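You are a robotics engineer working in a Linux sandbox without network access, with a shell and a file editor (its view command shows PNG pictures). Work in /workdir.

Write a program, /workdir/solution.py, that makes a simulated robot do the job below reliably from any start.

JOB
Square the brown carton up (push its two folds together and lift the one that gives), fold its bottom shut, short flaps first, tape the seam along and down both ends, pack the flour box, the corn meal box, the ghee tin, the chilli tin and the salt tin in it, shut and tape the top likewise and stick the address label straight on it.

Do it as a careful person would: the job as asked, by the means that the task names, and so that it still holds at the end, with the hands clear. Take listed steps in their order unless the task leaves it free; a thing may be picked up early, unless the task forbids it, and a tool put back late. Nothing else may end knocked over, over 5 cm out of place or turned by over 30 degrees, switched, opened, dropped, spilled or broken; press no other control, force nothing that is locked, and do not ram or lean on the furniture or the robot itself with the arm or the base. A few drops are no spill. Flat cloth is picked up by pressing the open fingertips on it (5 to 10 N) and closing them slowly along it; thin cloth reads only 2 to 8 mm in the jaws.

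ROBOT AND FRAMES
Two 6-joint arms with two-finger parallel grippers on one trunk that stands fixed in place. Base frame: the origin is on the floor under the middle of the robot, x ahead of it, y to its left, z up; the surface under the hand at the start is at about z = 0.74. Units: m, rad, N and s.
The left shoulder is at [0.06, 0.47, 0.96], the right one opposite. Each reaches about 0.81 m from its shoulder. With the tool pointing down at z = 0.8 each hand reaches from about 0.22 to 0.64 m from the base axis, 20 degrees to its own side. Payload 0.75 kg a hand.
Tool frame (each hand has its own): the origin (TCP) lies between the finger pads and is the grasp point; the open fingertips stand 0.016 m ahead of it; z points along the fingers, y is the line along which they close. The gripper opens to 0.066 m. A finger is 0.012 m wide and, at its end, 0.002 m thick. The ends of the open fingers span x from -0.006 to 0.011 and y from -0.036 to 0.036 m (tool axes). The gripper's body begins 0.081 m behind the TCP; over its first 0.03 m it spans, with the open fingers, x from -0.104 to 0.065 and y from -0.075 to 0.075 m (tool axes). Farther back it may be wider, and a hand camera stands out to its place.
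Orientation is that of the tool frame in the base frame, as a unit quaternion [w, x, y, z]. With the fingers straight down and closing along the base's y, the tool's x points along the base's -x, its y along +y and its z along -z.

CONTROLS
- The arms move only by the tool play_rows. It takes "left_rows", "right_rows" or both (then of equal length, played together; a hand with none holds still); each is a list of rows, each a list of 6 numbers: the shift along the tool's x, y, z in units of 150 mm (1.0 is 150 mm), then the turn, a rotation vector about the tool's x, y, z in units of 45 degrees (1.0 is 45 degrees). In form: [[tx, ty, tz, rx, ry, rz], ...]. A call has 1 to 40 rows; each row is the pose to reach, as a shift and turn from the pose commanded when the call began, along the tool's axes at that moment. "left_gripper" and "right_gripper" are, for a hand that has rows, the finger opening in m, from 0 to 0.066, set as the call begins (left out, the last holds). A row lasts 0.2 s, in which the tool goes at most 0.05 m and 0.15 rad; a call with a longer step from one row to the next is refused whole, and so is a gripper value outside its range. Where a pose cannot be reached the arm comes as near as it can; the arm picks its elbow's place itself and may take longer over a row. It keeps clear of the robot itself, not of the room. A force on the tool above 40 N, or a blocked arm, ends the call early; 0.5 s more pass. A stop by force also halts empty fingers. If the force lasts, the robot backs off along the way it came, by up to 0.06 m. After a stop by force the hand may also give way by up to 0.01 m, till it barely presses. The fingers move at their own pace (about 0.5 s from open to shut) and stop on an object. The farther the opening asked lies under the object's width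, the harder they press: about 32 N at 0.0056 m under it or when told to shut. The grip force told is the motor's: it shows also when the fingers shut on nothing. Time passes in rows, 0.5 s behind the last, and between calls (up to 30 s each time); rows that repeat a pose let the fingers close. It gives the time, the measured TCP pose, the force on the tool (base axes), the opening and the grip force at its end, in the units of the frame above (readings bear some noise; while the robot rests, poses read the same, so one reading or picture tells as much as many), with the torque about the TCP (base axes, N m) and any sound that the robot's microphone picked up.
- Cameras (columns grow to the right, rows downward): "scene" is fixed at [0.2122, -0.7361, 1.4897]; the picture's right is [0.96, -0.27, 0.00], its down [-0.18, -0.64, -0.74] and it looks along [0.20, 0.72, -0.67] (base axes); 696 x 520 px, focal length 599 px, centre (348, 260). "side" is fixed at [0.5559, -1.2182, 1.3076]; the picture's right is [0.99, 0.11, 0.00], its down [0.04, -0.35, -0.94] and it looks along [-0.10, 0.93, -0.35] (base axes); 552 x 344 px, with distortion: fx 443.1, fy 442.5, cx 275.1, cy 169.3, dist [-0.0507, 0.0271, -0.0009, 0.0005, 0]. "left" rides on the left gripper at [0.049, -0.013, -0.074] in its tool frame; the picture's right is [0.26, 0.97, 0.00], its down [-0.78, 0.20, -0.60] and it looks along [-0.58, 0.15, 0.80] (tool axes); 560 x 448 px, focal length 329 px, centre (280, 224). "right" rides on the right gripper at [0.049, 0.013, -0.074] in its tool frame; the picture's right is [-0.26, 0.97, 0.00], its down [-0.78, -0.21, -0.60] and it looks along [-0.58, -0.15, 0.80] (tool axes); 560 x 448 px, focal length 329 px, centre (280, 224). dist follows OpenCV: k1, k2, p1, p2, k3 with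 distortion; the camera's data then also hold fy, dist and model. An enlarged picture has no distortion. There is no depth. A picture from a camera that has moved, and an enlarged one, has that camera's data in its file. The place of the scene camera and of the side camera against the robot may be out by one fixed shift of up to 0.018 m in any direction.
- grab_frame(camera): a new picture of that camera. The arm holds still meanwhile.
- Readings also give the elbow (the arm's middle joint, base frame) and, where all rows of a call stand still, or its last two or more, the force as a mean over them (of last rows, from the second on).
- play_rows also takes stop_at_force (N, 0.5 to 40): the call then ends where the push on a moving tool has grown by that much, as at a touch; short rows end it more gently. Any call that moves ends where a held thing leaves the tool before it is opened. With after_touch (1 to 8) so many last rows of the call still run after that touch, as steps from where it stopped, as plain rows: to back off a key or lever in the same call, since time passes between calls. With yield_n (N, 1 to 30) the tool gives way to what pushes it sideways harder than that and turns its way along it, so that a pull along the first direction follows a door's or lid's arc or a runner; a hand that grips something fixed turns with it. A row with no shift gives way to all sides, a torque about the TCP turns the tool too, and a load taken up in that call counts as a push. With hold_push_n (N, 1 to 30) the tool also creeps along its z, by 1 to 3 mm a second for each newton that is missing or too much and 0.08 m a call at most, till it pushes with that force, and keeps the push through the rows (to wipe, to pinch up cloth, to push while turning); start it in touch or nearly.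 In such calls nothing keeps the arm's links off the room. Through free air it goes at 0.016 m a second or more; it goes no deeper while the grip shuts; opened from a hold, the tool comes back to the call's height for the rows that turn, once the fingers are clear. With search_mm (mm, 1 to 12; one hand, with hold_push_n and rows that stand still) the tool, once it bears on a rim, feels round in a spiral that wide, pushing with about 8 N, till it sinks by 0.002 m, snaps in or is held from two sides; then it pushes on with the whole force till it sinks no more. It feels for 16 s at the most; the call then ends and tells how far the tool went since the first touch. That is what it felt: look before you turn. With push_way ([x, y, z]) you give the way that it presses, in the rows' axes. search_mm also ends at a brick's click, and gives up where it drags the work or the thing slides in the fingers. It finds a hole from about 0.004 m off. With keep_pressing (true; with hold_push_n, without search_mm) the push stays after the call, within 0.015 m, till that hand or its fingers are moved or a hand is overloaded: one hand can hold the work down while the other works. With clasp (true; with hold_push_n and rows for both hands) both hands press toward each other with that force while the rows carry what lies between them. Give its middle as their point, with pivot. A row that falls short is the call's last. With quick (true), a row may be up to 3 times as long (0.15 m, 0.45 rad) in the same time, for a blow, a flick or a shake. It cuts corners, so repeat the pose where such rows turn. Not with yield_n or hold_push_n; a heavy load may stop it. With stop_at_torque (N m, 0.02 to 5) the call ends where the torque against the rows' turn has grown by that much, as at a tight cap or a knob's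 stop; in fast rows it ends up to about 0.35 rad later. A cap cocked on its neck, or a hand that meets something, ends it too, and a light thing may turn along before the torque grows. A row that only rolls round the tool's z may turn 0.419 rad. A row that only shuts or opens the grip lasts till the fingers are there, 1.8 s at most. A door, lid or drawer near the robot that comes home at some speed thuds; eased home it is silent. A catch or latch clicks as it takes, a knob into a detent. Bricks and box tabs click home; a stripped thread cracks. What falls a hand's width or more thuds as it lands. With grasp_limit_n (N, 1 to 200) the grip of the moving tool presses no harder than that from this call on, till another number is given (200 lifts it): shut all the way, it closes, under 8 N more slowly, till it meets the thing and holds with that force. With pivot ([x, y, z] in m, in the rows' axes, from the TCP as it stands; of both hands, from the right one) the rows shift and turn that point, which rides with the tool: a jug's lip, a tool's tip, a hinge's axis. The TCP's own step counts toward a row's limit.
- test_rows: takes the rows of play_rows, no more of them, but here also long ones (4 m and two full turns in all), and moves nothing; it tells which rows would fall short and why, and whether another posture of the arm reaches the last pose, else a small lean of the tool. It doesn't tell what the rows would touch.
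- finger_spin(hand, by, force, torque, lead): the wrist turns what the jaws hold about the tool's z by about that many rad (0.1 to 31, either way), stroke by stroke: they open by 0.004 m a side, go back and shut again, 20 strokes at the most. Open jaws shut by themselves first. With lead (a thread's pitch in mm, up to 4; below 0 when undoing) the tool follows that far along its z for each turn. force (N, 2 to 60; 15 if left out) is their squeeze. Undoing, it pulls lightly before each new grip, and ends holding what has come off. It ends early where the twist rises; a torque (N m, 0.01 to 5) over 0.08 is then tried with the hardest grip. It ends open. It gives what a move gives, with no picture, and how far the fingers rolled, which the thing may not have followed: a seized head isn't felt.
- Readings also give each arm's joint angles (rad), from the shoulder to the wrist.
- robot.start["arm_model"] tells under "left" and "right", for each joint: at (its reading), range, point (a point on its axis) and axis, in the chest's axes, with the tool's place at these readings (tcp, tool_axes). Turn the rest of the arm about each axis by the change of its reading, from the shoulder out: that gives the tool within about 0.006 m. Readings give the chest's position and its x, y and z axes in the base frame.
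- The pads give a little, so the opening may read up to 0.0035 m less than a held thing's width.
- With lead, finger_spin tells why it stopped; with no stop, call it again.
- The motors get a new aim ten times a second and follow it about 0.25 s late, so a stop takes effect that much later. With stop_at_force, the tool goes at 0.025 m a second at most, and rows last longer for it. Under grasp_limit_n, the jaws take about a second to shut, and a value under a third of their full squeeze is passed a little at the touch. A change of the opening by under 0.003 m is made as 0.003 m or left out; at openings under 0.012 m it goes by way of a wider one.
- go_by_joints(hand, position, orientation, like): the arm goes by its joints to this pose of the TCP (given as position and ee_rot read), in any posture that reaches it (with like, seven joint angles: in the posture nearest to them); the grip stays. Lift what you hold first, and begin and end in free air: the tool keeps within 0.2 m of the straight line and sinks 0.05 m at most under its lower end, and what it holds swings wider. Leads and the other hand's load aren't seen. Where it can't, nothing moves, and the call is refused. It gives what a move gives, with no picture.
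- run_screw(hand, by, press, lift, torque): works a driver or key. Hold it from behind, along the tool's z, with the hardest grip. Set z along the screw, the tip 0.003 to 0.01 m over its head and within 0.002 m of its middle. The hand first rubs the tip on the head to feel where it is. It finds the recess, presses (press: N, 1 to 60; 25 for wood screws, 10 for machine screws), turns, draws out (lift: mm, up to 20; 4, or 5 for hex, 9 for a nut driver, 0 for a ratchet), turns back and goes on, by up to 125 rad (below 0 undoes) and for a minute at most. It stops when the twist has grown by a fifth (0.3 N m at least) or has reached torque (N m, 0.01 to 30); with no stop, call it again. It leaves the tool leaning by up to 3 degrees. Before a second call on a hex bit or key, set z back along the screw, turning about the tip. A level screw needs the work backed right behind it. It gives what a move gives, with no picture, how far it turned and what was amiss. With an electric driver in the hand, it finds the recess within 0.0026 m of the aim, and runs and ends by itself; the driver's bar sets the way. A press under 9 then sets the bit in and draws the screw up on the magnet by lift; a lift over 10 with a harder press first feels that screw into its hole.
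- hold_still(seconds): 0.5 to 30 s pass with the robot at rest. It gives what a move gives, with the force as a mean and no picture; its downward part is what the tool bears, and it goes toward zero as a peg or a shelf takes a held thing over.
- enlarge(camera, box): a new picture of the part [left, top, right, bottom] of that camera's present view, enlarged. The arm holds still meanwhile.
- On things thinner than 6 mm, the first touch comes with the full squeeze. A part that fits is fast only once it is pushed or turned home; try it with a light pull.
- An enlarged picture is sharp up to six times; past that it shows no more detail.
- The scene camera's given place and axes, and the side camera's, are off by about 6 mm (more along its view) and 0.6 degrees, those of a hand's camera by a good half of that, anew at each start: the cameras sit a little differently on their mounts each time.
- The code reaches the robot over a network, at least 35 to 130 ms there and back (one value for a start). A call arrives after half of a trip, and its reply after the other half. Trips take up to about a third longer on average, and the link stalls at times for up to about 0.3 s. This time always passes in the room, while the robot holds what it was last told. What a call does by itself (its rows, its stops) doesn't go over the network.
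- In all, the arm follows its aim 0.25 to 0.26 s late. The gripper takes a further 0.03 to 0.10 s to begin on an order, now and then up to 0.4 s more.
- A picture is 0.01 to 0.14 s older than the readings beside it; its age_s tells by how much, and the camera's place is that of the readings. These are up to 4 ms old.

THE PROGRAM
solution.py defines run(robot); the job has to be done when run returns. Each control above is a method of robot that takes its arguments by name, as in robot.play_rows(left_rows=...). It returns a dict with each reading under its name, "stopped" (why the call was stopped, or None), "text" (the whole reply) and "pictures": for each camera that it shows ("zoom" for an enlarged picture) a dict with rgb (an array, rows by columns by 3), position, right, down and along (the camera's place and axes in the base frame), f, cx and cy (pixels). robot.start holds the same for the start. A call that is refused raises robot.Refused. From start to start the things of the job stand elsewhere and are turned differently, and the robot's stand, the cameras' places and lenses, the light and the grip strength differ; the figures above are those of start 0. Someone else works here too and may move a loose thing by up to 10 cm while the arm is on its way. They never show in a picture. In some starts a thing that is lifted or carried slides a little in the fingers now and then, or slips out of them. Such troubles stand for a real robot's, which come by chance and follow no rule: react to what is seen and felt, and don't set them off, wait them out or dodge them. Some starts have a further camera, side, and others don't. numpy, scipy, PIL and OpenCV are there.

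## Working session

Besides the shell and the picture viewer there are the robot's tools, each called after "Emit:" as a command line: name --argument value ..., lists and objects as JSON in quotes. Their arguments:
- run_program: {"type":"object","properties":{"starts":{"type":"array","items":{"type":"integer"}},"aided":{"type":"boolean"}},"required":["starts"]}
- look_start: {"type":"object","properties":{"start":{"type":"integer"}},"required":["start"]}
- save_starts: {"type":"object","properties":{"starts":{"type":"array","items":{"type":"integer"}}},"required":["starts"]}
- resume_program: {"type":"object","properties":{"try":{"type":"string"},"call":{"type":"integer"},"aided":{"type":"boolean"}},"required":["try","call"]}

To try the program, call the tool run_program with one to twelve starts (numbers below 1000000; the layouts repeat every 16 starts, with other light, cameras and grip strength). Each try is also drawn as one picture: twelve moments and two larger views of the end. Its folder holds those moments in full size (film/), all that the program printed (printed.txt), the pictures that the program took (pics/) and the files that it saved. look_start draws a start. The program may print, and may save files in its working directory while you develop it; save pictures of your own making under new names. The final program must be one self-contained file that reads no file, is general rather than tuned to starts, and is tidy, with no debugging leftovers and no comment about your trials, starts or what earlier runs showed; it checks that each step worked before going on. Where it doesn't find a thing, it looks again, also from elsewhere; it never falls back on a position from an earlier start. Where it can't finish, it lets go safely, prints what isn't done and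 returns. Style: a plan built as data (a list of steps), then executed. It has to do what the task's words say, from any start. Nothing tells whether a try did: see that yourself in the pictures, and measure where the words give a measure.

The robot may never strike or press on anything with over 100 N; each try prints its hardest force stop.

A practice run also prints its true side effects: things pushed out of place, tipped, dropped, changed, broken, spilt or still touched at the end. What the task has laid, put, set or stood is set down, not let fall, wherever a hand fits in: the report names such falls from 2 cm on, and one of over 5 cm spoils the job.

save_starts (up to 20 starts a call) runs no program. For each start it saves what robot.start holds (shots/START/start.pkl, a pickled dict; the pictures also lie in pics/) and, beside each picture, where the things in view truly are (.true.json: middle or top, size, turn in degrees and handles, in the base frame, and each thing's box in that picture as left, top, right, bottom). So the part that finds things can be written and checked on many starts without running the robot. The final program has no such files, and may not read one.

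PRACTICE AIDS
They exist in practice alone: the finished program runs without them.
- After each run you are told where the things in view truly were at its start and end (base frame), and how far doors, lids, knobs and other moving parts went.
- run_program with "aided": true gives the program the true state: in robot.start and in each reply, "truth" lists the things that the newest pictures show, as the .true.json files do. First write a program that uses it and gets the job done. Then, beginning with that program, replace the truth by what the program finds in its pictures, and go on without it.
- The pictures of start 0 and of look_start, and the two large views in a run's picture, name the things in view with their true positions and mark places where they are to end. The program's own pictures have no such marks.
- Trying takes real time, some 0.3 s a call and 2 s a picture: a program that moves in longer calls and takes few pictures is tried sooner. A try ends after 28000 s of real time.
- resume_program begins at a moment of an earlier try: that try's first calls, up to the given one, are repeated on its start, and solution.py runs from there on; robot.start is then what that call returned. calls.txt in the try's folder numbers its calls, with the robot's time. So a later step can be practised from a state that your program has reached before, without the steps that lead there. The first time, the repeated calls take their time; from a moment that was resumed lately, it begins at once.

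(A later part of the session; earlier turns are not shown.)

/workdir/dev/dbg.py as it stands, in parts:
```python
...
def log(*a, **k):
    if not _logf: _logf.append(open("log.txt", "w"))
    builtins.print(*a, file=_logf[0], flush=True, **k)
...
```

Emit:
run_program --starts '[0,1,4,5,9,10,11,13,14,15]' --aided true

```text
start 0: the program ran to its end; ended at 1414 s after 682 calls; force stops 0; side effects: none; picture: runs/106_start0/film.png
truly, at the start (base frame, m): brown carton middle [0.462, 0.106, 0.742], turned -84.0 degrees; flour box middle [0.452, 0.278, 0.761], turned -101.0 degrees; brown carton inside top [0.418, 0.102, 0.818], turned -84.0 degrees; corn meal box middle [0.575, 0.474, 0.761], turned -98.0 degrees; ghee tin middle [0.455, 0.432, 0.761], turned 67.0 degrees; chilli tin middle [0.633, 0.324, 0.758], turned 168.0 degrees; salt tin middle [0.328, 0.259, 0.758], turned -134.0 degrees; address label middle [0.528, -0.42, 0.815], turned -88.0 degrees; brown carton back bottom flap middle [0.39, -0.052, 0.751], turned to 0.0 degrees (shut 90.0, open 0.0); brown carton front bottom flap middle [0.374, 0.097, 0.742], turned to 0.0 degrees (shut 90.0, open 0.0); brown carton left bottom flap middle [0.375, 0.127, 0.748], turned to 0.0 degrees (shut 90.0, open 0.0); brown carton right bottom flap middle [0.397, -0.082, 0.744], turned to -0.0 degrees (shut 90.0, open 0.0); brown carton back wall middle [0.478, -0.043, 0.751], turned to 178.0 degrees (shut 90.0, open 0.0); brown carton left wall middle [0.459, 0.136, 0.748], turned to 2.0 degrees (shut 90.0, open 0.0); brown carton back top flap middle [0.567, -0.033, 0.751], turned to 0.0 degrees (shut 90.0, open 0.0); brown carton front top flap middle [0.551, 0.116, 0.742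], turned to 0.0 degrees (shut 90.0, open 0.0)
truly, at the end (base frame, m): brown carton middle [0.341, -0.028, 0.792], turned 149.0 degrees; flour box middle [0.339, 0.072, 0.768], turned -30.0 degrees; brown carton inside top [0.38, 0.038, 0.748], turned 149.0 degrees; corn meal box middle [0.338, 0.073, 0.81], turned -31.0 degrees; ghee tin middle [0.408, -0.019, 0.768], turned -12.0 degrees; chilli tin middle [0.452, 0.03, 0.765], turned -169.0 degrees; salt tin middle [0.395, 0.038, 0.764], turned -145.0 degrees; address label middle [0.528, -0.42, 0.815], turned -88.0 degrees; brown carton right top flap middle [0.319, 0.076, 0.839], turned to 90.0 degrees (shut 90.0, open 0.0); brown carton front top flap middle [0.361, 0.005, 0.843], turned to 90.3 degrees (shut 90.0, open 0.0); brown carton back top flap middle [0.395, 0.075, 0.843], turned to 90.3 degrees (shut 90.0, open 0.0); brown carton right wall middle [0.286, 0.094, 0.792], turned to 87.6 degrees (shut 90.0, open 0.0); brown carton left top flap middle [0.436, 0.004, 0.839], turned to 90.0 degrees (shut 90.0, open 0.0); brown carton back wall middle [0.414, 0.108, 0.792], turned to 92.4 degrees (shut 90.0, open 0.0); red tape gun middle [0.459, -0.23, 0.769], turned 6.0 degrees; brown carton left wall middle [0.47, -0.014, 0.792], turned to 87.6 degrees (shut 90.0, open 0.0)
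truly, parts that move: brown carton back bottom flap turns from 90 (shut) to 0 (open) degrees: 0 at the start, -2 to 90.4 on the way, 90 at the end; brown carton front bottom flap turns from 90 (shut) to 0 (open) degrees: 0 at the start, -0.5 to 90.3 on the way, 90 at the end; brown carton left bottom flap turns from 90 (shut) to 0 (open) degrees: 0 at the start, 0 to 149.7 on the way, 89.7 at the end; brown carton right bottom flap turns from 90 (shut) to 0 (open) degrees: -0 at the start, -0 to 146.5 on the way, 89.7 at the end; brown carton back wall turns from 90 (shut) to 0 (open) degrees: 178 at the start, 45 to 178 on the way, 92.4 at the end; brown carton left wall turns from 90 (shut) to 0 (open) degrees: 2 at the start, 2 to 99.4 on the way, 87.6 at the end; brown carton back top flap turns from 90 (shut) to 0 (open) degrees: 0 at the start, -104.1 to 90.3 on the way, 90.3 at the end; brown carton front top flap turns from 90 (shut) to 0 (open) degrees: 0 at the start, -103.6 to 90.3 on the way, 90.3 at the end
EXC ['carry_out'] it did not come out right

start 1: the program ran to its end; ended at 841 s after 389 calls; force stops 0; side effects: none; picture: runs/106_start1/film.png
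truly, at the start (base frame, m): flour box middle [0.62, 0.308, 0.761], turned -93.0 degrees; brown carton inside top [0.332, 0.086, 0.818], turned -91.0 degrees; corn meal box middle [0.731, 0.37, 0.761], turned 6.0 degrees; ghee tin middle [0.624, 0.458, 0.761], turned 84.0 degrees; chilli tin middle [0.559, 0.208, 0.758], turned 151.0 degrees; salt tin middle [0.461, 0.404, 0.758], turned -81.0 degrees; address label middle [0.534, -0.435, 0.815], turned -112.0 degrees; brown carton back bottom flap middle [0.286, -0.064, 0.751], turned to 0.0 degrees (shut 90.0, open 0.0); brown carton right bottom flap middle [0.289, -0.094, 0.744], turned to -0.0 degrees (shut 90.0, open 0.0); brown carton back wall middle [0.375, -0.065, 0.751], turned to 178.0 degrees (shut 90.0, open 0.0); brown carton right wall middle [0.374, -0.095, 0.744], turned to 2.0 degrees (shut 90.0, open 0.0); brown carton front bottom flap middle [0.287, 0.086, 0.742], turned to 0.0 degrees (shut 90.0, open 0.0); brown carton left bottom flap middle [0.292, 0.116, 0.748], turned to 0.0 degrees (shut 90.0, open 0.0); brown carton back top flap middle [0.463, -0.066, 0.751], turned to 0.0 degrees (shut 90.0, open 0.0); brown carton right top flap middle [0.459, -0.096, 0.744], turned to -0.0 degrees (shut 90.0, open 0.0); brown carton left wall middle [0.377, 0.115, 0.748], turned to 2.0 degrees (shut 90.0, open 0.0)
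truly, at the end (base frame, m): brown carton middle [0.337, -0.022, 0.792], turned 137.0 degrees; flour box middle [0.62, 0.308, 0.761], turned -93.0 degrees; brown carton inside top [0.389, 0.034, 0.748], turned 137.0 degrees; corn meal box middle [0.731, 0.37, 0.761], turned 6.0 degrees; ghee tin middle [0.624, 0.458, 0.761], turned 84.0 degrees; chilli tin middle [0.559, 0.208, 0.758], turned 151.0 degrees; salt tin middle [0.461, 0.404, 0.758], turned -81.0 degrees; address label middle [0.534, -0.435, 0.815], turned -112.0 degrees; brown carton front top flap middle [0.316, -0.044, 0.866], turned to -52.3 degrees (shut 90.0, open 0.0); brown carton left top flap middle [0.488, -0.056, 0.862], turned to -52.7 degrees (shut 90.0, open 0.0); red tape gun middle [0.483, -0.259, 0.769], turned 2.0 degrees; brown carton left wall middle [0.465, -0.036, 0.792], turned to 87.4 degrees (shut 90.0, open 0.0); brown carton back top flap middle [0.456, 0.117, 0.867], turned to -51.5 degrees (shut 90.0, open 0.0); brown carton front bottom flap middle [0.363, 0.006, 0.742], turned to 90.2 degrees (shut 90.0, open 0.0); brown carton left bottom flap middle [0.436, -0.011, 0.746], turned to 89.9 degrees (shut 90.0, open 0.0); brown carton right top flap middle [0.285, 0.128, 0.863], turned to -52.0 degrees (shut 90.0, open 0.0)
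truly, parts that move: brown carton back bottom flap turns from 90 (shut) to 0 (open) degrees: 0 at the start, -2 to 90.3 on the way, 90.3 at the end; brown carton right bottom flap turns from 90 (shut) to 0 (open) degrees: -0 at the start, -0 to 145.4 on the way, 89.9 at the end; brown carton back wall turns from 90 (shut) to 0 (open) degrees: 178 at the start, 45 to 178 on the way, 92.6 at the end; brown carton right wall turns from 90 (shut) to 0 (open) degrees: 2 at the start, 2 to 135 on the way, 87.4 at the end; brown carton front bottom flap turns from 90 (shut) to 0 (open) degrees: 0 at the start, 0 to 90.3 on the way, 90.2 at the end; brown carton left bottom flap turns from 90 (shut) to 0 (open) degrees: 0 at the start, 0 to 146.5 on the way, 89.9 at the end; brown carton back top flap turns from 90 (shut) to 0 (open) degrees: 0 at the start, -102.1 to 1.2 on the way, -51.5 at the end; brown carton right top flap turns from 90 (shut) to 0 (open) degrees: -0 at the start, -103.1 to 0.1 on the way, -52 at the end
EXC ['carry_out', 'pack', 'transfer'] the ghee tin could not be picked up and carried

start 4: the program ran to its end; ended at 1355 s after 653 calls; force stops 0; side effects: none; picture: runs/106_start4/film.png
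truly, at the start (base frame, m): brown carton middle [0.47, 0.155, 0.742], turned -90.0 degrees; flour box middle [0.654, 0.399, 0.761], turned -104.0 degrees; brown carton inside top [0.425, 0.155, 0.818], turned -90.0 degrees; corn meal box middle [0.58, 0.515, 0.761], turned 138.0 degrees; ghee tin middle [0.398, 0.312, 0.761], turned 114.0 degrees; chilli tin middle [0.397, 0.517, 0.758], turned 169.0 degrees; salt tin middle [0.622, 0.294, 0.758], turned -123.0 degrees; address label middle [0.575, -0.36, 0.815], turned -90.0 degrees; brown carton back bottom flap middle [0.381, 0.005, 0.751], turned to 0.0 degrees (shut 90.0, open 0.0); brown carton front bottom flap middle [0.381, 0.155, 0.742], turned to 0.0 degrees (shut 90.0, open 0.0); brown carton back wall middle [0.47, 0.005, 0.751], turned to 178.0 degrees (shut 90.0, open 0.0); brown carton right wall middle [0.47, -0.025, 0.744], turned to 2.0 degrees (shut 90.0, open 0.0); brown carton left bottom flap middle [0.385, 0.185, 0.748], turned to 0.0 degrees (shut 90.0, open 0.0); brown carton left wall middle [0.47, 0.185, 0.748], turned to 2.0 degrees (shut 90.0, open 0.0); brown carton back top flap middle [0.559, 0.005, 0.751], turned to 0.0 degrees (shut 90.0, open 0.0); brown carton right top flap middle [0.555, -0.025, 0.744], turned to -0.0 degrees (shut 90.0, open 0.0)
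truly, at the end (base frame, m): brown carton middle [0.339, -0.018, 0.792], turned 141.0 degrees; flour box middle [0.348, 0.077, 0.81], turned -38.0 degrees; brown carton inside top [0.387, 0.042, 0.748], turned 141.0 degrees; corn meal box middle [0.35, 0.078, 0.768], turned 142.0 degrees; ghee tin middle [0.404, -0.025, 0.768], turned 50.0 degrees; chilli tin middle [0.454, 0.029, 0.765], turned 161.0 degrees; salt tin middle [0.399, 0.038, 0.764], turned -144.0 degrees; address label middle [0.575, -0.36, 0.815], turned -90.0 degrees; brown carton right top flap middle [0.332, 0.087, 0.839], turned to 90.0 degrees (shut 90.0, open 0.0); brown carton front top flap middle [0.363, 0.011, 0.843], turned to 90.3 degrees (shut 90.0, open 0.0); brown carton back top flap middle [0.407, 0.075, 0.843], turned to 90.3 degrees (shut 90.0, open 0.0); brown carton right wall middle [0.302, 0.11, 0.792], turned to 87.7 degrees (shut 90.0, open 0.0); brown carton left top flap middle [0.438, 0.0, 0.839], turned to 90.0 degrees (shut 90.0, open 0.0); brown carton back wall middle [0.431, 0.105, 0.792], turned to 92.3 degrees (shut 90.0, open 0.0); brown carton left wall middle [0.469, -0.023, 0.792], turned to 87.7 degrees (shut 90.0, open 0.0); red tape gun middle [0.485, -0.201, 0.769], turned 10.0 degrees
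truly, parts that move: brown carton back bottom flap turns from 90 (shut) to 0 (open) degrees: 0 at the start, -2 to 90.4 on the way, 90 at the end; brown carton front bottom flap turns from 90 (shut) to 0 (open) degrees: 0 at the start, 0 to 90.3 on the way, 90 at the end; brown carton back wall turns from 90 (shut) to 0 (open) degrees: 178 at the start, 45 to 178 on the way, 92.3 at the end; brown carton right wall turns from 90 (shut) to 0 (open) degrees: 2 at the start, 2 to 135 on the way, 87.7 at the end; brown carton left bottom flap turns from 90 (shut) to 0 (open) degrees: 0 at the start, 0 to 145.1 on the way, 89.7 at the end; brown carton left wall turns from 90 (shut) to 0 (open) degrees: 2 at the start, 2 to 98.2 on the way, 87.7 at the end; brown carton back top flap turns from 90 (shut) to 0 (open) degrees: 0 at the start, -103.3 to 90.3 on the way, 90.3 at the end; brown carton right top flap turns from 90 (shut) to 0 (open) degrees: -0 at the start, -102.5 to 95.5 on the way, 90 at the end
EXC ['carry_out'] it did not come out right

start 5: the program ran to its end; ended at 919 s after 423 calls; force stops 0; side effects: none; picture: runs/106_start5/film.png
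truly, at the start (base frame, m): brown carton middle [0.47, 0.105, 0.742], turned -90.0 degrees; flour box middle [0.597, 0.292, 0.761], turned 114.0 degrees; brown carton inside top [0.425, 0.105, 0.818], turned -90.0 degrees; corn meal box middle [0.585, 0.402, 0.761], turned -109.0 degrees; ghee tin middle [0.396, 0.262, 0.761], turned -10.0 degrees; chilli tin middle [0.403, 0.452, 0.758], turned -39.0 degrees; salt tin middle [0.329, 0.366, 0.758], turned 108.0 degrees; address label middle [0.575, -0.41, 0.815], turned -90.0 degrees; brown carton back bottom flap middle [0.381, -0.045, 0.751], turned to 0.0 degrees (shut 90.0, open 0.0); brown carton right bottom flap middle [0.385, -0.075, 0.744], turned to -0.0 degrees (shut 90.0, open 0.0); brown carton front bottom flap middle [0.381, 0.105, 0.742], turned to 0.0 degrees (shut 90.0, open 0.0); brown carton left bottom flap middle [0.385, 0.135, 0.748], turned to 0.0 degrees (shut 90.0, open 0.0); brown carton back wall middle [0.47, -0.045, 0.751], turned to 178.0 degrees (shut 90.0, open 0.0); brown carton right wall middle [0.47, -0.075, 0.744], turned to 2.0 degrees (shut 90.0, open 0.0); brown carton left wall middle [0.47, 0.135, 0.748], turned to 2.0 degrees (shut 90.0, open 0.0); brown carton back top flap middle [0.559, -0.045, 0.751], turned to 0.0 degrees (shut 90.0, open 0.0)
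truly, at the end (base frame, m): brown carton middle [0.335, -0.02, 0.866], turned -21.0 degrees; flour box middle [0.597, 0.292, 0.761], turned 114.0 degrees; brown carton inside top [0.363, 0.051, 0.911], turned -21.0 degrees; corn meal box middle [0.585, 0.402, 0.761], turned -109.0 degrees; ghee tin middle [0.429, 0.335, 0.761], turned -9.0 degrees; chilli tin middle [0.403, 0.452, 0.758], turned -39.0 degrees; salt tin middle [0.329, 0.366, 0.758], turned 108.0 degrees; address label middle [0.575, -0.41, 0.815], turned -90.0 degrees; brown carton front bottom flap middle [0.349, 0.015, 0.917], turned to 90.3 degrees (shut 90.0, open 0.0); brown carton back bottom flap middle [0.383, 0.085, 0.917], turned to 90.3 degrees (shut 90.0, open 0.0); brown carton back wall middle [0.397, 0.121, 0.866], turned to 92.6 degrees (shut 90.0, open 0.0); brown carton left bottom flap middle [0.301, 0.074, 0.913], turned to 90.0 degrees (shut 90.0, open 0.0); brown carton right bottom flap middle [0.431, 0.027, 0.913], turned to 90.2 degrees (shut 90.0, open 0.0); brown carton left wall middle [0.267, 0.089, 0.866], turned to 87.4 degrees (shut 90.0, open 0.0); brown carton right wall middle [0.466, 0.011, 0.866], turned to 87.4 degrees (shut 90.0, open 0.0); brown carton front top flap middle [0.335, -0.02, 0.778], turned to 0.4 degrees (shut 90.0, open 0.0)
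truly, parts that move: brown carton back bottom flap turns from 90 (shut) to 0 (open) degrees: 0 at the start, -2.1 to 90.4 on the way, 90.3 at the end; brown carton right bottom flap turns from 90 (shut) to 0 (open) degrees: -0 at the start, -0 to 149.7 on the way, 90.2 at the end; brown carton front bottom flap turns from 90 (shut) to 0 (open) degrees: 0 at the start, 0 to 90.3 on the way, 90.3 at the end; brown carton left bottom flap turns from 90 (shut) to 0 (open) degrees: 0 at the start, 0 to 146 on the way, 90 at the end; brown carton back wall turns from 90 (shut) to 0 (open) degrees: 178 at the start, 45 to 178 on the way, 92.6 at the end; brown carton right wall turns from 90 (shut) to 0 (open) degrees: 2 at the start, 2 to 135 on the way, 87.4 at the end; brown carton left wall turns from 90 (shut) to 0 (open) degrees: 2 at the start, 2 to 100 on the way, 87.4 at the end; brown carton back top flap turns from 90 (shut) to 0 (open) degrees: 0 at the start, -0.7 to 2 on the way, 0.3 at the end
EXC ['carry_out', 'turn_over', 'measure'] the carton could not be measured

start 9: the program ran to its end; ended at 755 s after 350 calls; force stops 1, the hardest at 40 N; side effects: none; picture: runs/106_start9/film.png
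truly, at the start (base frame, m): brown carton middle [0.423, 0.102, 0.742], turned -94.0 degrees; flour box middle [0.608, 0.311, 0.761], turned -37.0 degrees; brown carton inside top [0.378, 0.105, 0.818], turned -94.0 degrees; corn meal box middle [0.54, 0.492, 0.761], turned 10.0 degrees; ghee tin middle [0.369, 0.281, 0.761], turned -147.0 degrees; chilli tin middle [0.481, 0.382, 0.758], turned -93.0 degrees; address label middle [0.62, -0.43, 0.815], turned -112.0 degrees; brown carton back bottom flap middle [0.325, -0.042, 0.751], turned to 0.0 degrees (shut 90.0, open 0.0); brown carton right bottom flap middle [0.327, -0.072, 0.744], turned to -0.0 degrees (shut 90.0, open 0.0); brown carton back wall middle [0.414, -0.047, 0.751], turned to 178.0 degrees (shut 90.0, open 0.0); brown carton right wall middle [0.412, -0.077, 0.744], turned to 2.0 degrees (shut 90.0, open 0.0); brown carton front bottom flap middle [0.334, 0.108, 0.742], turned to 0.0 degrees (shut 90.0, open 0.0); brown carton left bottom flap middle [0.34, 0.138, 0.748], turned to 0.0 degrees (shut 90.0, open 0.0); brown carton left wall middle [0.425, 0.133, 0.748], turned to 2.0 degrees (shut 90.0, open 0.0); brown carton back top flap middle [0.502, -0.053, 0.751], turned to 0.0 degrees (shut 90.0, open 0.0); brown carton left top flap middle [0.51, 0.127, 0.748], turned to 0.0 degrees (shut 90.0, open 0.0)
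truly, at the end (base frame, m): brown carton middle [0.305, -0.008, 0.866], turned -24.0 degrees; flour box middle [0.608, 0.311, 0.761], turned -37.0 degrees; brown carton inside top [0.337, 0.062, 0.911], turned -24.0 degrees; corn meal box middle [0.54, 0.492, 0.761], turned 10.0 degrees; ghee tin middle [0.399, 0.469, 0.761], turned -147.0 degrees; chilli tin middle [0.481, 0.382, 0.758], turned -93.0 degrees; salt tin middle [0.345, 0.384, 0.758], turned -31.0 degrees; address label middle [0.62, -0.43, 0.815], turned -112.0 degrees; brown carton back bottom flap middle [0.355, 0.097, 0.917], turned to 90.2 degrees (shut 90.0, open 0.0); brown carton left bottom flap middle [0.275, 0.09, 0.913], turned to 89.9 degrees (shut 90.0, open 0.0); brown carton back wall middle [0.371, 0.131, 0.866], turned to 90.9 degrees (shut 90.0, open 0.0); brown carton left wall middle [0.241, 0.106, 0.866], turned to 89.1 degrees (shut 90.0, open 0.0); brown carton front bottom flap middle [0.321, 0.027, 0.917], turned to 90.2 degrees (shut 90.0, open 0.0); brown carton right bottom flap middle [0.401, 0.034, 0.913], turned to 90.1 degrees (shut 90.0, open 0.0); brown carton right wall middle [0.435, 0.018, 0.866], turned to 89.1 degrees (shut 90.0, open 0.0); brown carton back top flap middle [0.371, 0.132, 0.778], turned to -0.6 degrees (shut 90.0, open 0.0)
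truly, parts that move: brown carton back bottom flap turns from 90 (shut) to 0 (open) degrees: 0 at the start, -2 to 90.4 on the way, 90.2 at the end; brown carton right bottom flap turns from 90 (shut) to 0 (open) degrees: -0 at the start, -0 to 148.9 on the way, 90.1 at the end; brown carton back wall turns from 90 (shut) to 0 (open) degrees: 178 at the start, 45 to 178 on the way, 90.9 at the end; brown carton right wall turns from 90 (shut) to 0 (open) degrees: 2 at the start, 2 to 135 on the way, 89.1 at the end; brown carton front bottom flap turns from 90 (shut) to 0 (open) degrees: 0 at the start, 0 to 90.3 on the way, 90.2 at the end; brown carton left bottom flap turns from 90 (shut) to 0 (open) degrees: 0 at the start, 0 to 139.9 on the way, 89.9 at the end; brown carton left wall turns from 90 (shut) to 0 (open) degrees: 2 at the start, 2 to 99.5 on the way, 89.1 at the end; brown carton back top flap turns from 90 (shut) to 0 (open) degrees: 0 at the start, -0.8 to 2.1 on the way, -0.6 at the end
EXC ['carry_out'] it did not come out right

start 10: the program ran to its end; ended at 281 s after 135 calls; force stops 0; side effects: none; picture: runs/106_start10/film.png
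truly, at the start (base frame, m): brown carton middle [0.387, 0.111, 0.742], turned -110.0 degrees; flour box middle [0.315, 0.455, 0.761], turned -58.0 degrees; brown carton inside top [0.345, 0.127, 0.818], turned -110.0 degrees; corn meal box middle [0.451, 0.34, 0.761], turned -175.0 degrees; ghee tin middle [0.34, 0.303, 0.761], turned -114.0 degrees; chilli tin middle [0.228, 0.221, 0.758], turned -87.0 degrees; salt tin middle [0.568, 0.326, 0.758], turned -19.0 degrees; address label middle [0.539, -0.428, 0.815], turned -80.0 degrees; brown carton back bottom flap middle [0.251, 0.002, 0.751], turned to 0.0 degrees (shut 90.0, open 0.0); brown carton back wall middle [0.334, -0.029, 0.751], turned to 178.0 degrees (shut 90.0, open 0.0); brown carton right wall middle [0.324, -0.058, 0.744], turned to 2.0 degrees (shut 90.0, open 0.0); brown carton back top flap middle [0.418, -0.06, 0.751], turned to 0.0 degrees (shut 90.0, open 0.0); brown carton front bottom flap middle [0.304, 0.142, 0.742], turned to 0.0 degrees (shut 90.0, open 0.0); brown carton right top flap middle [0.403, -0.087, 0.744], turned to -0.0 degrees (shut 90.0, open 0.0); brown carton left bottom flap middle [0.318, 0.169, 0.748], turned to 0.0 degrees (shut 90.0, open 0.0); brown carton left wall middle [0.397, 0.139, 0.748], turned to 2.0 degrees (shut 90.0, open 0.0)
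truly, at the end (base frame, m): brown carton middle [0.387, 0.111, 0.742], turned -110.0 degrees; flour box middle [0.315, 0.455, 0.761], turned -58.0 degrees; brown carton inside top [0.345, 0.127, 0.818], turned -110.0 degrees; corn meal box middle [0.451, 0.34, 0.761], turned -175.0 degrees; ghee tin middle [0.468, 0.478, 0.761], turned -113.0 degrees; chilli tin middle [0.228, 0.221, 0.758], turned -87.0 degrees; salt tin middle [0.568, 0.326, 0.758], turned -19.0 degrees; address label middle [0.539, -0.428, 0.815], turned -80.0 degrees; brown carton left bottom flap middle [0.318, 0.169, 0.748], turned to 0.0 degrees (shut 90.0, open 0.0); brown carton front bottom flap middle [0.304, 0.142, 0.742], turned to 0.0 degrees (shut 90.0, open 0.0); brown carton left wall middle [0.397, 0.139, 0.748], turned to 2.0 degrees (shut 90.0, open 0.0); brown carton back bottom flap middle [0.251, 0.002, 0.751], turned to 0.0 degrees (shut 90.0, open 0.0); red tape gun middle [0.47, -0.27, 0.769], turned -2.0 degrees; brown carton back wall middle [0.334, -0.029, 0.751], turned to 178.0 degrees (shut 90.0, open 0.0); brown carton left top flap middle [0.477, 0.11, 0.748], turned to 0.0 degrees (shut 90.0, open 0.0); brown carton front top flap middle [0.47, 0.08, 0.742], turned to 0.0 degrees (shut 90.0, open 0.0)
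truly, parts that move: brown carton back bottom flap turns from 90 (shut) to 0 (open) degrees: 0 at the start, 0 to 0 on the way, 0 at the end; brown carton back wall turns from 90 (shut) to 0 (open) degrees: 178 at the start, 178 to 178 on the way, 178 at the end; brown carton right wall turns from 90 (shut) to 0 (open) degrees: 2 at the start, 2 to 2 on the way, 2 at the end; brown carton back top flap turns from 90 (shut) to 0 (open) degrees: 0 at the start, 0 to 0 on the way, 0 at the end; brown carton front bottom flap turns from 90 (shut) to 0 (open) degrees: 0 at the start, 0 to 0 on the way, 0 at the end; brown carton right top flap turns from 90 (shut) to 0 (open) degrees: -0 at the start, -0 to -0 on the way, -0 at the end; brown carton left bottom flap turns from 90 (shut) to 0 (open) degrees: 0 at the start, 0 to 0 on the way, 0 at the end; brown carton left wall turns from 90 (shut) to 0 (open) degrees: 2 at the start, 2 to 2 on the way, 2 at the end
EXC ['carry_out', 'make_room', 'set_aside', 'transfer'] the chilli tin could not be picked up and carried

start 11: the program ran to its end; ended at 668 s after 314 calls; force stops 0; side effects: none; picture: runs/106_start11/film.png
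truly, at the start (base frame, m): brown carton middle [0.469, 0.183, 0.742], turned -81.0 degrees; flour box middle [0.587, 0.405, 0.761], turned 154.0 degrees; brown carton inside top [0.425, 0.177, 0.818], turned -81.0 degrees; corn meal box middle [0.614, 0.587, 0.761], turned 156.0 degrees; ghee tin middle [0.444, 0.489, 0.761], turned -97.0 degrees; chilli tin middle [0.46, 0.574, 0.758], turned 103.0 degrees; salt tin middle [0.392, 0.374, 0.758], turned 94.0 degrees; address label middle [0.637, -0.327, 0.815], turned -85.0 degrees; brown carton back bottom flap middle [0.404, 0.022, 0.751], turned to 0.0 degrees (shut 90.0, open 0.0); brown carton right bottom flap middle [0.412, -0.007, 0.744], turned to -0.0 degrees (shut 90.0, open 0.0); brown carton front bottom flap middle [0.382, 0.17, 0.742], turned to 0.0 degrees (shut 90.0, open 0.0); brown carton left bottom flap middle [0.381, 0.2, 0.748], turned to 0.0 degrees (shut 90.0, open 0.0); brown carton back wall middle [0.492, 0.035, 0.751], turned to 178.0 degrees (shut 90.0, open 0.0); brown carton right wall middle [0.496, 0.005, 0.744], turned to 2.0 degrees (shut 90.0, open 0.0); brown carton left wall middle [0.465, 0.213, 0.748], turned to 2.0 degrees (shut 90.0, open 0.0); brown carton back top flap middle [0.58, 0.049, 0.751], turned to 0.0 degrees (shut 90.0, open 0.0)
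truly, at the end (base frame, m): brown carton middle [0.575, -0.062, 0.884], turned 146.0 degrees; flour box middle [0.587, 0.405, 0.761], turned 154.0 degrees; brown carton inside top [0.589, -0.041, 0.799], turned 146.0 degrees; corn meal box middle [0.614, 0.587, 0.761], turned 156.0 degrees; ghee tin middle [0.444, 0.489, 0.761], turned -97.0 degrees; chilli tin middle [0.46, 0.574, 0.758], turned 103.0 degrees; salt tin middle [0.392, 0.374, 0.758], turned 94.0 degrees; address label middle [0.637, -0.327, 0.815], turned -85.0 degrees; brown carton right top flap middle [0.549, 0.094, 0.892], turned to 1.1 degrees (shut 90.0, open 0.0); brown carton front top flap middle [0.61, -0.01, 0.948], turned to 1.2 degrees (shut 90.0, open 0.0); brown carton back top flap middle [0.667, 0.084, 0.842], turned to 0.3 degrees (shut 90.0, open 0.0); brown carton left top flap middle [0.725, -0.026, 0.892], turned to 0.1 degrees (shut 90.0, open 0.0); brown carton front bottom flap middle [0.571, -0.068, 0.821], turned to 90.3 degrees (shut 90.0, open 0.0); brown carton left wall middle [0.692, -0.074, 0.831], turned to 87.5 degrees (shut 90.0, open 0.0); brown carton left bottom flap middle [0.641, -0.08, 0.798], turned to 90.0 degrees (shut 90.0, open 0.0); brown carton right wall middle [0.515, 0.046, 0.831], turned to 87.5 degrees (shut 90.0, open 0.0)
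truly, parts that move: brown carton back bottom flap turns from 90 (shut) to 0 (open) degrees: 0 at the start, -2.1 to 90.4 on the way, 90.3 at the end; brown carton right bottom flap turns from 90 (shut) to 0 (open) degrees: -0 at the start, -0 to 145.1 on the way, 90 at the end; brown carton front bottom flap turns from 90 (shut) to 0 (open) degrees: 0 at the start, 0 to 90.4 on the way, 90.3 at the end; brown carton left bottom flap turns from 90 (shut) to 0 (open) degrees: 0 at the start, 0 to 146.8 on the way, 90 at the end; brown carton back wall turns from 90 (shut) to 0 (open) degrees: 178 at the start, 45 to 178 on the way, 92.5 at the end; brown carton right wall turns from 90 (shut) to 0 (open) degrees: 2 at the start, 2 to 135 on the way, 87.5 at the end; brown carton left wall turns from 90 (shut) to 0 (open) degrees: 2 at the start, 2 to 97.6 on the way, 87.5 at the end; brown carton back top flap turns from 90 (shut) to 0 (open) degrees: 0 at the start, -0.1 to 1.6 on the way, 0.3 at the end
EXC ['carry_out', 'turn_over', 'measure'] the carton could not be measured

start 13: the program ran to its end; ended at 1435 s after 705 calls; force stops 0; side effects: none; picture: runs/106_start13/film.png
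truly, at the start (base frame, m): brown carton middle [0.486, 0.102, 0.742], turned -93.0 degrees; flour box middle [0.455, 0.362, 0.761], turned -10.0 degrees; brown carton inside top [0.441, 0.105, 0.818], turned -93.0 degrees; corn meal box middle [0.603, 0.507, 0.761], turned -128.0 degrees; ghee tin middle [0.462, 0.255, 0.761], turned 110.0 degrees; chilli tin middle [0.333, 0.277, 0.758], turned 100.0 degrees; salt tin middle [0.327, 0.361, 0.758], turned 57.0 degrees; address label middle [0.602, -0.427, 0.815], turned -113.0 degrees; brown carton back bottom flap middle [0.388, -0.042, 0.751], turned to 0.0 degrees (shut 90.0, open 0.0); brown carton right bottom flap middle [0.39, -0.073, 0.744], turned to -0.0 degrees (shut 90.0, open 0.0); brown carton front bottom flap middle [0.397, 0.107, 0.742], turned to 0.0 degrees (shut 90.0, open 0.0); brown carton left bottom flap middle [0.403, 0.137, 0.748], turned to 0.0 degrees (shut 90.0, open 0.0); brown carton back wall middle [0.477, -0.048, 0.751], turned to 178.0 degrees (shut 90.0, open 0.0); brown carton right wall middle [0.475, -0.078, 0.744], turned to 2.0 degrees (shut 90.0, open 0.0); brown carton left wall middle [0.487, 0.132, 0.748], turned to 2.0 degrees (shut 90.0, open 0.0); brown carton back top flap middle [0.565, -0.053, 0.751], turned to 0.0 degrees (shut 90.0, open 0.0)
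truly, at the end (base frame, m): brown carton middle [0.325, -0.018, 0.792], turned 148.0 degrees; flour box middle [0.322, 0.079, 0.768], turned 149.0 degrees; brown carton inside top [0.366, 0.047, 0.748], turned 148.0 degrees; corn meal box middle [0.32, 0.084, 0.81], turned -32.0 degrees; ghee tin middle [0.393, -0.024, 0.768], turned 56.0 degrees; chilli tin middle [0.432, 0.047, 0.765], turned 112.0 degrees; salt tin middle [0.373, 0.046, 0.762], turned 51.0 degrees; address label middle [0.602, -0.427, 0.815], turned -113.0 degrees; brown carton right top flap middle [0.307, 0.085, 0.839], turned to 90.0 degrees (shut 90.0, open 0.0); brown carton front top flap middle [0.345, 0.014, 0.843], turned to 90.3 degrees (shut 90.0, open 0.0); brown carton back top flap middle [0.383, 0.082, 0.843], turned to 90.3 degrees (shut 90.0, open 0.0); brown carton right wall middle [0.274, 0.105, 0.792], turned to 88.5 degrees (shut 90.0, open 0.0); brown carton left top flap middle [0.422, 0.011, 0.839], turned to 90.0 degrees (shut 90.0, open 0.0); brown carton back wall middle [0.404, 0.114, 0.792], turned to 91.5 degrees (shut 90.0, open 0.0); brown carton left wall middle [0.455, -0.009, 0.792], turned to 88.5 degrees (shut 90.0, open 0.0); red tape gun middle [0.465, -0.228, 0.769], turned 8.0 degrees
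truly, parts that move: brown carton back bottom flap turns from 90 (shut) to 0 (open) degrees: 0 at the start, -2 to 90.4 on the way, 90 at the end; brown carton right bottom flap turns from 90 (shut) to 0 (open) degrees: -0 at the start, -0 to 149.3 on the way, 89.7 at the end; brown carton front bottom flap turns from 90 (shut) to 0 (open) degrees: 0 at the start, 0 to 90.4 on the way, 90 at the end; brown carton left bottom flap turns from 90 (shut) to 0 (open) degrees: 0 at the start, 0 to 147.2 on the way, 89.7 at the end; brown carton back wall turns from 90 (shut) to 0 (open) degrees: 178 at the start, 45 to 178 on the way, 91.5 at the end; brown carton right wall turns from 90 (shut) to 0 (open) degrees: 2 at the start, 2 to 135 on the way, 88.5 at the end; brown carton left wall turns from 90 (shut) to 0 (open) degrees: 2 at the start, 2 to 98.1 on the way, 88.5 at the end; brown carton back top flap turns from 90 (shut) to 0 (open) degrees: 0 at the start, -104.9 to 90.3 on the way, 90.3 at the end
EXC ['carry_out'] it did not come out right

start 14: the program ran to its end; ended at 746 s after 337 calls; force stops 0; side effects: kit carton left is still touched; picture: runs/106_start14/film.png
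truly, at the start (base frame, m): brown carton middle [0.52, 0.205, 0.742], turned -90.0 degrees; flour box middle [0.652, 0.369, 0.761], turned -37.0 degrees; brown carton inside top [0.475, 0.205, 0.818], turned -90.0 degrees; corn meal box middle [0.653, 0.546, 0.761], turned 9.0 degrees; ghee tin middle [0.374, 0.515, 0.761], turned 85.0 degrees; chilli tin middle [0.564, 0.565, 0.758], turned 38.0 degrees; salt tin middle [0.346, 0.404, 0.758], turned 89.0 degrees; address label middle [0.625, -0.31, 0.815], turned -90.0 degrees; brown carton back bottom flap middle [0.431, 0.055, 0.751], turned to 0.0 degrees (shut 90.0, open 0.0); brown carton right bottom flap middle [0.435, 0.025, 0.744], turned to -0.0 degrees (shut 90.0, open 0.0); brown carton back wall middle [0.52, 0.055, 0.751], turned to 178.0 degrees (shut 90.0, open 0.0); brown carton front bottom flap middle [0.431, 0.205, 0.742], turned to 0.0 degrees (shut 90.0, open 0.0); brown carton right wall middle [0.52, 0.025, 0.744], turned to 2.0 degrees (shut 90.0, open 0.0); brown carton left bottom flap middle [0.435, 0.235, 0.748], turned to 0.0 degrees (shut 90.0, open 0.0); red tape gun middle [0.534, -0.151, 0.769], turned 10.0 degrees; brown carton left wall middle [0.52, 0.235, 0.748], turned to 2.0 degrees (shut 90.0, open 0.0)
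truly, at the end (base frame, m): brown carton middle [0.267, 0.04, 0.866], turned -29.0 degrees; flour box middle [0.569, 0.415, 0.761], turned -37.0 degrees; brown carton inside top [0.304, 0.107, 0.911], turned -29.0 degrees; corn meal box middle [0.653, 0.546, 0.761], turned 9.0 degrees; ghee tin middle [0.374, 0.515, 0.761], turned 85.0 degrees; chilli tin middle [0.564, 0.565, 0.758], turned 38.0 degrees; salt tin middle [0.346, 0.404, 0.758], turned 89.0 degrees; address label middle [0.625, -0.31, 0.815], turned -90.0 degrees; brown carton left bottom flap middle [0.246, 0.138, 0.913], turned to 89.7 degrees (shut 90.0, open 0.0); brown carton back bottom flap middle [0.328, 0.138, 0.917], turned to 90.0 degrees (shut 90.0, open 0.0); red tape gun middle [0.498, -0.23, 0.769], turned 35.0 degrees; brown carton back wall middle [0.347, 0.172, 0.867], turned to 92.2 degrees (shut 90.0, open 0.0); brown carton left wall middle [0.214, 0.158, 0.866], turned to 87.8 degrees (shut 90.0, open 0.0); brown carton front bottom flap middle [0.285, 0.074, 0.917], turned to 90.0 degrees (shut 90.0, open 0.0); brown carton right bottom flap middle [0.367, 0.073, 0.914], turned to 89.7 degrees (shut 90.0, open 0.0); brown carton right wall middle [0.4, 0.054, 0.867], turned to 87.8 degrees (shut 90.0, open 0.0)
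truly, parts that move: brown carton back bottom flap turns from 90 (shut) to 0 (open) degrees: 0 at the start, -2.1 to 90.4 on the way, 90 at the end; brown carton right bottom flap turns from 90 (shut) to 0 (open) degrees: -0 at the start, -0 to 143.6 on the way, 89.7 at the end; brown carton back wall turns from 90 (shut) to 0 (open) degrees: 178 at the start, 45 to 178 on the way, 92.2 at the end; brown carton front bottom flap turns from 90 (shut) to 0 (open) degrees: 0 at the start, 0 to 90.3 on the way, 90 at the end; brown carton right wall turns from 90 (shut) to 0 (open) degrees: 2 at the start, 2 to 135 on the way, 87.8 at the end; brown carton left bottom flap turns from 90 (shut) to 0 (open) degrees: 0 at the start, 0 to 148.2 on the way, 89.7 at the end; brown carton left wall turns from 90 (shut) to 0 (open) degrees: 2 at the start, 2 to 98.2 on the way, 87.8 at the end; brown carton left top flap turns from 90 (shut) to 0 (open) degrees: 0 at the start, 0 to 0 on the way, -0 at the end
EXC ['carry_out', 'tape_bottom', 'tape', 'take_gun', 'ready'] the right arm cannot reach its work

start 15: the program ran to its end; ended at 747 s after 362 calls; force stops 0; side effects: none; picture: runs/106_start15/film.png
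truly, at the start (base frame, m): brown carton middle [0.384, 0.122, 0.742], turned -64.0 degrees; flour box middle [0.608, 0.331, 0.761], turned -108.0 degrees; brown carton inside top [0.344, 0.102, 0.818], turned -64.0 degrees; corn meal box middle [0.592, 0.47, 0.761], turned -7.0 degrees; ghee tin middle [0.478, 0.466, 0.761], turned 96.0 degrees; chilli tin middle [0.363, 0.296, 0.758], turned -109.0 degrees; salt tin middle [0.333, 0.382, 0.758], turned 98.0 degrees; address label middle [0.491, -0.431, 0.815], turned -87.0 degrees; brown carton back bottom flap middle [0.37, -0.052, 0.751], turned to 0.0 degrees (shut 90.0, open 0.0); brown carton right bottom flap middle [0.387, -0.077, 0.744], turned to -0.0 degrees (shut 90.0, open 0.0); brown carton front bottom flap middle [0.304, 0.082, 0.742], turned to 0.0 degrees (shut 90.0, open 0.0); brown carton left bottom flap middle [0.294, 0.111, 0.748], turned to 0.0 degrees (shut 90.0, open 0.0); brown carton back wall middle [0.45, -0.013, 0.751], turned to 178.0 degrees (shut 90.0, open 0.0); brown carton right wall middle [0.464, -0.04, 0.744], turned to 2.0 degrees (shut 90.0, open 0.0); brown carton left wall middle [0.37, 0.149, 0.748], turned to 2.0 degrees (shut 90.0, open 0.0); brown carton left top flap middle [0.446, 0.186, 0.748], turned to 0.0 degrees (shut 90.0, open 0.0)
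truly, at the end (base frame, m): brown carton middle [0.276, 0.028, 0.866], turned -25.0 degrees; flour box middle [0.608, 0.331, 0.761], turned -108.0 degrees; brown carton inside top [0.308, 0.097, 0.911], turned -25.0 degrees; corn meal box middle [0.592, 0.47, 0.761], turned -7.0 degrees; ghee tin middle [0.478, 0.466, 0.761], turned 96.0 degrees; chilli tin middle [0.431, 0.363, 0.758], turned -109.0 degrees; salt tin middle [0.333, 0.382, 0.758], turned 98.0 degrees; address label middle [0.491, -0.431, 0.815], turned -87.0 degrees; brown carton left bottom flap middle [0.248, 0.124, 0.913], turned to 90.0 degrees (shut 90.0, open 0.0); brown carton back bottom flap middle [0.33, 0.13, 0.917], turned to 90.3 degrees (shut 90.0, open 0.0); brown carton front bottom flap middle [0.292, 0.062, 0.917], turned to 90.3 degrees (shut 90.0, open 0.0); brown carton left wall middle [0.214, 0.141, 0.866], turned to 87.5 degrees (shut 90.0, open 0.0); brown carton back wall middle [0.346, 0.165, 0.866], turned to 92.5 degrees (shut 90.0, open 0.0); brown carton right bottom flap middle [0.374, 0.069, 0.913], turned to 90.0 degrees (shut 90.0, open 0.0); brown carton right wall middle [0.408, 0.052, 0.866], turned to 87.5 degrees (shut 90.0, open 0.0); brown carton left top flap middle [0.214, 0.141, 0.782], turned to 0.0 degrees (shut 90.0, open 0.0)
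truly, parts that move: brown carton back bottom flap turns from 90 (shut) to 0 (open) degrees: 0 at the start, -1.8 to 90.4 on the way, 90.3 at the end; brown carton right bottom flap turns from 90 (shut) to 0 (open) degrees: -0 at the start, -0.1 to 144.8 on the way, 90 at the end; brown carton front bottom flap turns from 90 (shut) to 0 (open) degrees: 0 at the start, 0 to 90.3 on the way, 90.3 at the end; brown carton left bottom flap turns from 90 (shut) to 0 (open) degrees: 0 at the start, 0 to 148.5 on the way, 90 at the end; brown carton back wall turns from 90 (shut) to 0 (open) degrees: 178 at the start, 45 to 178 on the way, 92.5 at the end; brown carton right wall turns from 90 (shut) to 0 (open) degrees: 2 at the start, 2 to 135 on the way, 87.5 at the end; brown carton left wall turns from 90 (shut) to 0 (open) degrees: 2 at the start, 2 to 135 on the way, 87.5 at the end; brown carton left top flap turns from 90 (shut) to 0 (open) degrees: 0 at the start, 0 to 0 on the way, 0 at the end
EXC ['carry_out'] it did not come out right
```

```bash
cd /workdir/dev; cat > sec <<'E'
#!/bin/bash
# sec run_dir_prefix step [width]
f=$(ls -d /workdir/runs/$1 | head -1)/log.txt; awk -v s="== $2 " 'index($0,"== ")==1{p=index($0,s)==1} p' $f | sed 's/  */ /g' | cut -c1-${3:-130}
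E
chmod +x sec; for k in 0 1 4 5 9 11 13 14 15; do echo "start $k: $(grep -E '^== (7|8|13|14) |taped|STOPPED' ../runs/106_start$k/log.txt | sed 's/  */ /g; s/(call.*//' | cut -c1-70 | tr '\n' '|')"; done; ./sec 106_start0 7 | head -60
```

```text
start 0: == 7 tape the bottom | taped? True [np.float64(1.0), np.float64(1.0)] 1.0 [85. 88. 90. 90.]|== 8 turn the box over |== 13 tape the top | taped? False [np.float64(0.25), np.float64(0.2)] 0.0 [85. 82. 90. 90.| taped? False [np.float64(0.25), np.float64(0.2)] 0.0 [84. 82. 90. 90.| taped? False [np.float64(0.25), np.float64(0.2)] 0.0 [85. 82. 90. 90.|
start 1: == 7 tape the bottom | taped? False [np.float64(0.05), np.float64(0.05)] 0.0 [85. 91. 90. 90| taped? True [np.float64(1.0), np.float64(1.0)] 1.0 [87. 84. 90. 90.]|== 8 turn the box over |
start 4: == 7 tape the bottom | taped? True [np.float64(1.0), np.float64(1.0)] 1.0 [89. 84. 90. 90.]|== 8 turn the box over |== 13 tape the top | taped? False [np.float64(0.25), np.float64(0.2)] 0.0 [87. 84. 90. 90.| taped? False [np.float64(0.25), np.float64(0.2)] 0.0 [88. 84. 90. 90.| taped? False [np.float64(0.25), np.float64(0.2)] 0.0 [87. 84. 90. 90.|
start 5: == 7 tape the bottom | STOPPED stopped in row 10 (right hand): the held thing left the tool;| STOPPED stopped in row 3 (right hand): the held thing left the tool; | STOPPED stopped in row 3 (right hand): the held thing left the tool; | taped? False [np.float64(0.05), np.float64(0.05)] 0.0 [92. 83. 90. 90| taped? False [np.float64(0.05), np.float64(0.05)] 0.0 [84. 85. 90. 90| taped? True [np.float64(1.0), np.float64(1.0)] 1.0 [92. 87. 90. 90.]|== 8 turn the box over |
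start 9: == 7 tape the bottom | STOPPED stopped in row 3 (right hand): the force on the tool passed i| taped? False [np.float64(0.05), np.float64(0.05)] 0.0 [84. 83. 90. 90| taped? False [np.float64(0.05), np.float64(0.05)] 0.0 [83. 81. 90. 90| taped? False [np.float64(0.05), np.float64(0.05)] 0.0 [88. 83. 90. 90|
start 11: == 7 tape the bottom | taped? False [np.float64(0.05), np.float64(0.05)] 0.0 [91. 87. 90. 90| taped? True [np.float64(1.0), np.float64(1.0)] 1.0 [84. 86. 90. 90.]|== 8 turn the box over |
start 13:  STOPPED stopped in row 12 (left hand): the arm was blocked (upper arm|== 7 tape the bottom | taped? True [np.float64(1.0), np.float64(1.0)] 1.0 [86. 88. 90. 90.]|== 8 turn the box over |== 13 tape the top | taped? False [np.float64(0.25), np.float64(0.25)] 0.0 [84. 83. 90. 90| taped? False [np.float64(0.25), np.float64(0.25)] 0.0 [85. 84. 90. 90| taped? False [np.float64(0.25), np.float64(0.25)] 0.0 [85. 84. 90. 90|
start 14: == 7 tape the bottom | taped? False [np.float64(0.1), np.float64(0.1)] 0.0 [89. 90. 89. 89.]| taped? False [np.float64(0.05), np.float64(0.1)] 0.0 [87. 88. 90. 90.| STOPPED stopped in row 11 (right hand): the held thing left the tool;|
start 15:  STOPPED stopped in row 7 (left hand): the arm was blocked (upper arm |== 7 tape the bottom | taped? False [np.float64(0.05), np.float64(0.05)] 0.0 [93. 88. 90. 90| taped? False [np.float64(0.05), np.float64(0.05)] 0.0 [87. 85. 90. 90| taped? False [np.float64(0.05), np.float64(0.05)] 0.0 [86. 86. 90. 90|
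== 7 tape the bottom (call 202, 453 s, view 40)
 watch [402,23] 153.7 0.91 136
 spot tape gun [463,-234] off [4,-3] 0.1
 track tape gun [2,1] -0.3 0.97 139 view 42
 shut R lag=[-4,-1,0] g=22.0
 gun in hand: handle off [-10,4,0] roller off [-10,3,-1] turn [-0.4 0.6 -0.3] gap 22
 grip force 31.4
 gun in hand: handle off [-7,5,-5] roller off [-7,6,-11] turn [-0.1 1.9 0.1] gap 22
 watch [401,23] 153.4 0.95 143
 pressed L lag=[1,-2,1] g=34.4 Bb=90 C[360,-44,866] y-26 t90 Fb=90 L=88 Lb=90 Lt=-0 Rb=90
 box off by [6,0] -0.8
 Bb=90 C[360,-44,866] y-26 t90 Fb=90 L=88 Lb=90 Lt=-0 Rb=90
 [-150,50] [-149,33,50] 22 true [-143,21,55] axis [-0.01 0.97 -0.23] phi 8 box [6,3] 0.8 F 13
 [-137,22] [-136,2,23] 22 true [-133,-10,27] axis [ 0.02 0.97 -0.23] phi 4 box [6,3] 0.8 F 18
 line up: seam 4 roller -10 miss -12 0.53 view 44
 [-137,22] [-136,3,22] 22 true [-132,3,24] axis [ 0.01 0.99 -0.16] phi 4 box [6,3] 0.8 F 21
 line up: seam 4 roller 3 miss 0 0.6 view 45
 [-137,-66] [-138,5,-67] 22 true [-136,5,-63] axis [ 0.01 0.99 -0.16] phi -4 box [6,3] 0.8 F 1
 [-122,-66] [-108,-1,-67] 23 true [-123,-2,-69] axis [ 0. 0.99 -0.16] phi 0 box [6,3] 0.8 F 25
 [-122,-61] [-106,-1,-62] 23 true [-124,-2,-66] axis [ 0.01 0.99 -0.16] phi 1 box [6,3] 0.8 F 16
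 [-122,-56] [-105,-1,-58] 23 true [-122,-2,-61] axis [-0.01 0.99 -0.16] phi 1 box [6,3] 0.8 F 15
 [-122,-51] [-105,-4,-50] 23 true [-124,-4,-54] axis [-0. 0.99 -0.16] phi 2 box [6,3] 0.8 F 18
 heard rip 505.7
 [-122,-46] [-105,-2,-48] 23 true [-123,-3,-50] axis [ 0.01 0.99 -0.16] phi 3 box [6,3] 0.8 F 15
 heard rip 507.7
 [-122,-4] [-105,-1,-7] 23 true [-124,-2,-8] axis [ 0.01 0.99 -0.16] phi 9 box [6,3] 0.8 F 14
 [-124,-4] [-125,2,-2] 22 true [-125,1,-3] axis [ 0.02 0.99 -0.16] phi 5 box [6,3] 0.8 F 5
 [-100,28] [-97,-4,22] 22 true [-96,-5,22] axis [ 0.04 0.99 -0.16] phi 12 box [6,3] 0.8 F 23
 line up: seam 4 roller -3 miss 1 0.65 view 46
 [-100,24] [-98,-3,18] 22 true [-99,-6,19] axis [ 0.03 0.99 -0.16] phi 12 box [6,3] 0.8 F 23
 heard rip 514.1
 [-100,16] [-100,-5,14] 22 true [-98,-5,15] axis [ 0.02 0.99 -0.16] phi 12 box [6,3] 0.8 F 16
 heard rip 516.5
 [-60,16] [-65,1,15] 22 true [-61,-1,15] axis [ 0.02 0.99 -0.16] phi 12 box [6,3] 0.8 F 16
 beside L lag=[-2,-3,-3] g=49.6 Bb=90 Bt=1 Fb=90 L=88 Lb=90 Rb=90
 box off by [5,-1] -0.8
 Bb=90 Bt=1 Fb=90 L=88 Lb=90 Rb=90
 heard rip, rip 529.4
 [-3,16] [-7,-2,15] 22 true [-5,-1,15] axis [ 0.01 0.99 -0.16] phi 13 box [5,1] 0.8 F 15
 heard rip, rip 532.4
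 [54,16] [51,-1,16] 22 true [55,0,15] axis [ 0.02 0.99 -0.16] phi 12 box [5,1] 0.8 F 12
 heard rip, rip 535.4
 [112,16] [116,2,6] 22 true [119,1,5] axis [ 0.02 0.99 -0.14] phi 12 box [5,1] 0.8 F 8
 [118,24] [119,-3,20] 22 true [122,-3,19] axis [ 0.03 0.99 -0.16] phi 12 box [5,1] 0.8 F 11
 [136,-17] [136,-10,-15] 22 true [139,-10,-16] axis [-0.18 0.98 -0.11] phi 56 box [5,1] 0.8 F 1
 heard rip 542.7
 [124,-17] [112,-6,-13] 22 true [123,-7,-23] axis [-0.16 0.98 -0.1 ] phi 54 box [5,1] 0.8 F 24
 heard rip 545.3
 [124,-54] [111,-7,-48] 23 true [123,-5,-60] axis [-0.12 0.99 -0.12] phi 53 box [5,1] 0.8 F 5
 heard snap 550.7
 away R lag=[2,-2,0] g=22.4 Bb=90 Bt=1 Fb=90 L=88 Lb=90 Rb=90
 gun in hand: handle off [-5,-7,-3] roller off [-8,-19,-11] turn [ 2.5 2. -3.6] gap 22
 gun down R lag=[3,-1,-4] g=21.9
 gun in hand: handle off [-6,4,-4] roller off [-6,4,-3] turn [-0.3 -0. -0. ] gap 22
 spot tape gun [465,-232] off [9,-4] -0.2
 measure [400,22] [154.3 85.3 87.8 90. 89.9 2.4] 0.88 295 views 47
 box off by [4,-2] 0.3
 Bb=90 C[360,-43,866] y-26 t90 Fb=90 Ft=2 L=88 Lb=90 Rb=90
 taped? True [np.float64(1.0), np.float64(1.0)] 1.0 [85. 88. 90. 90.]
```

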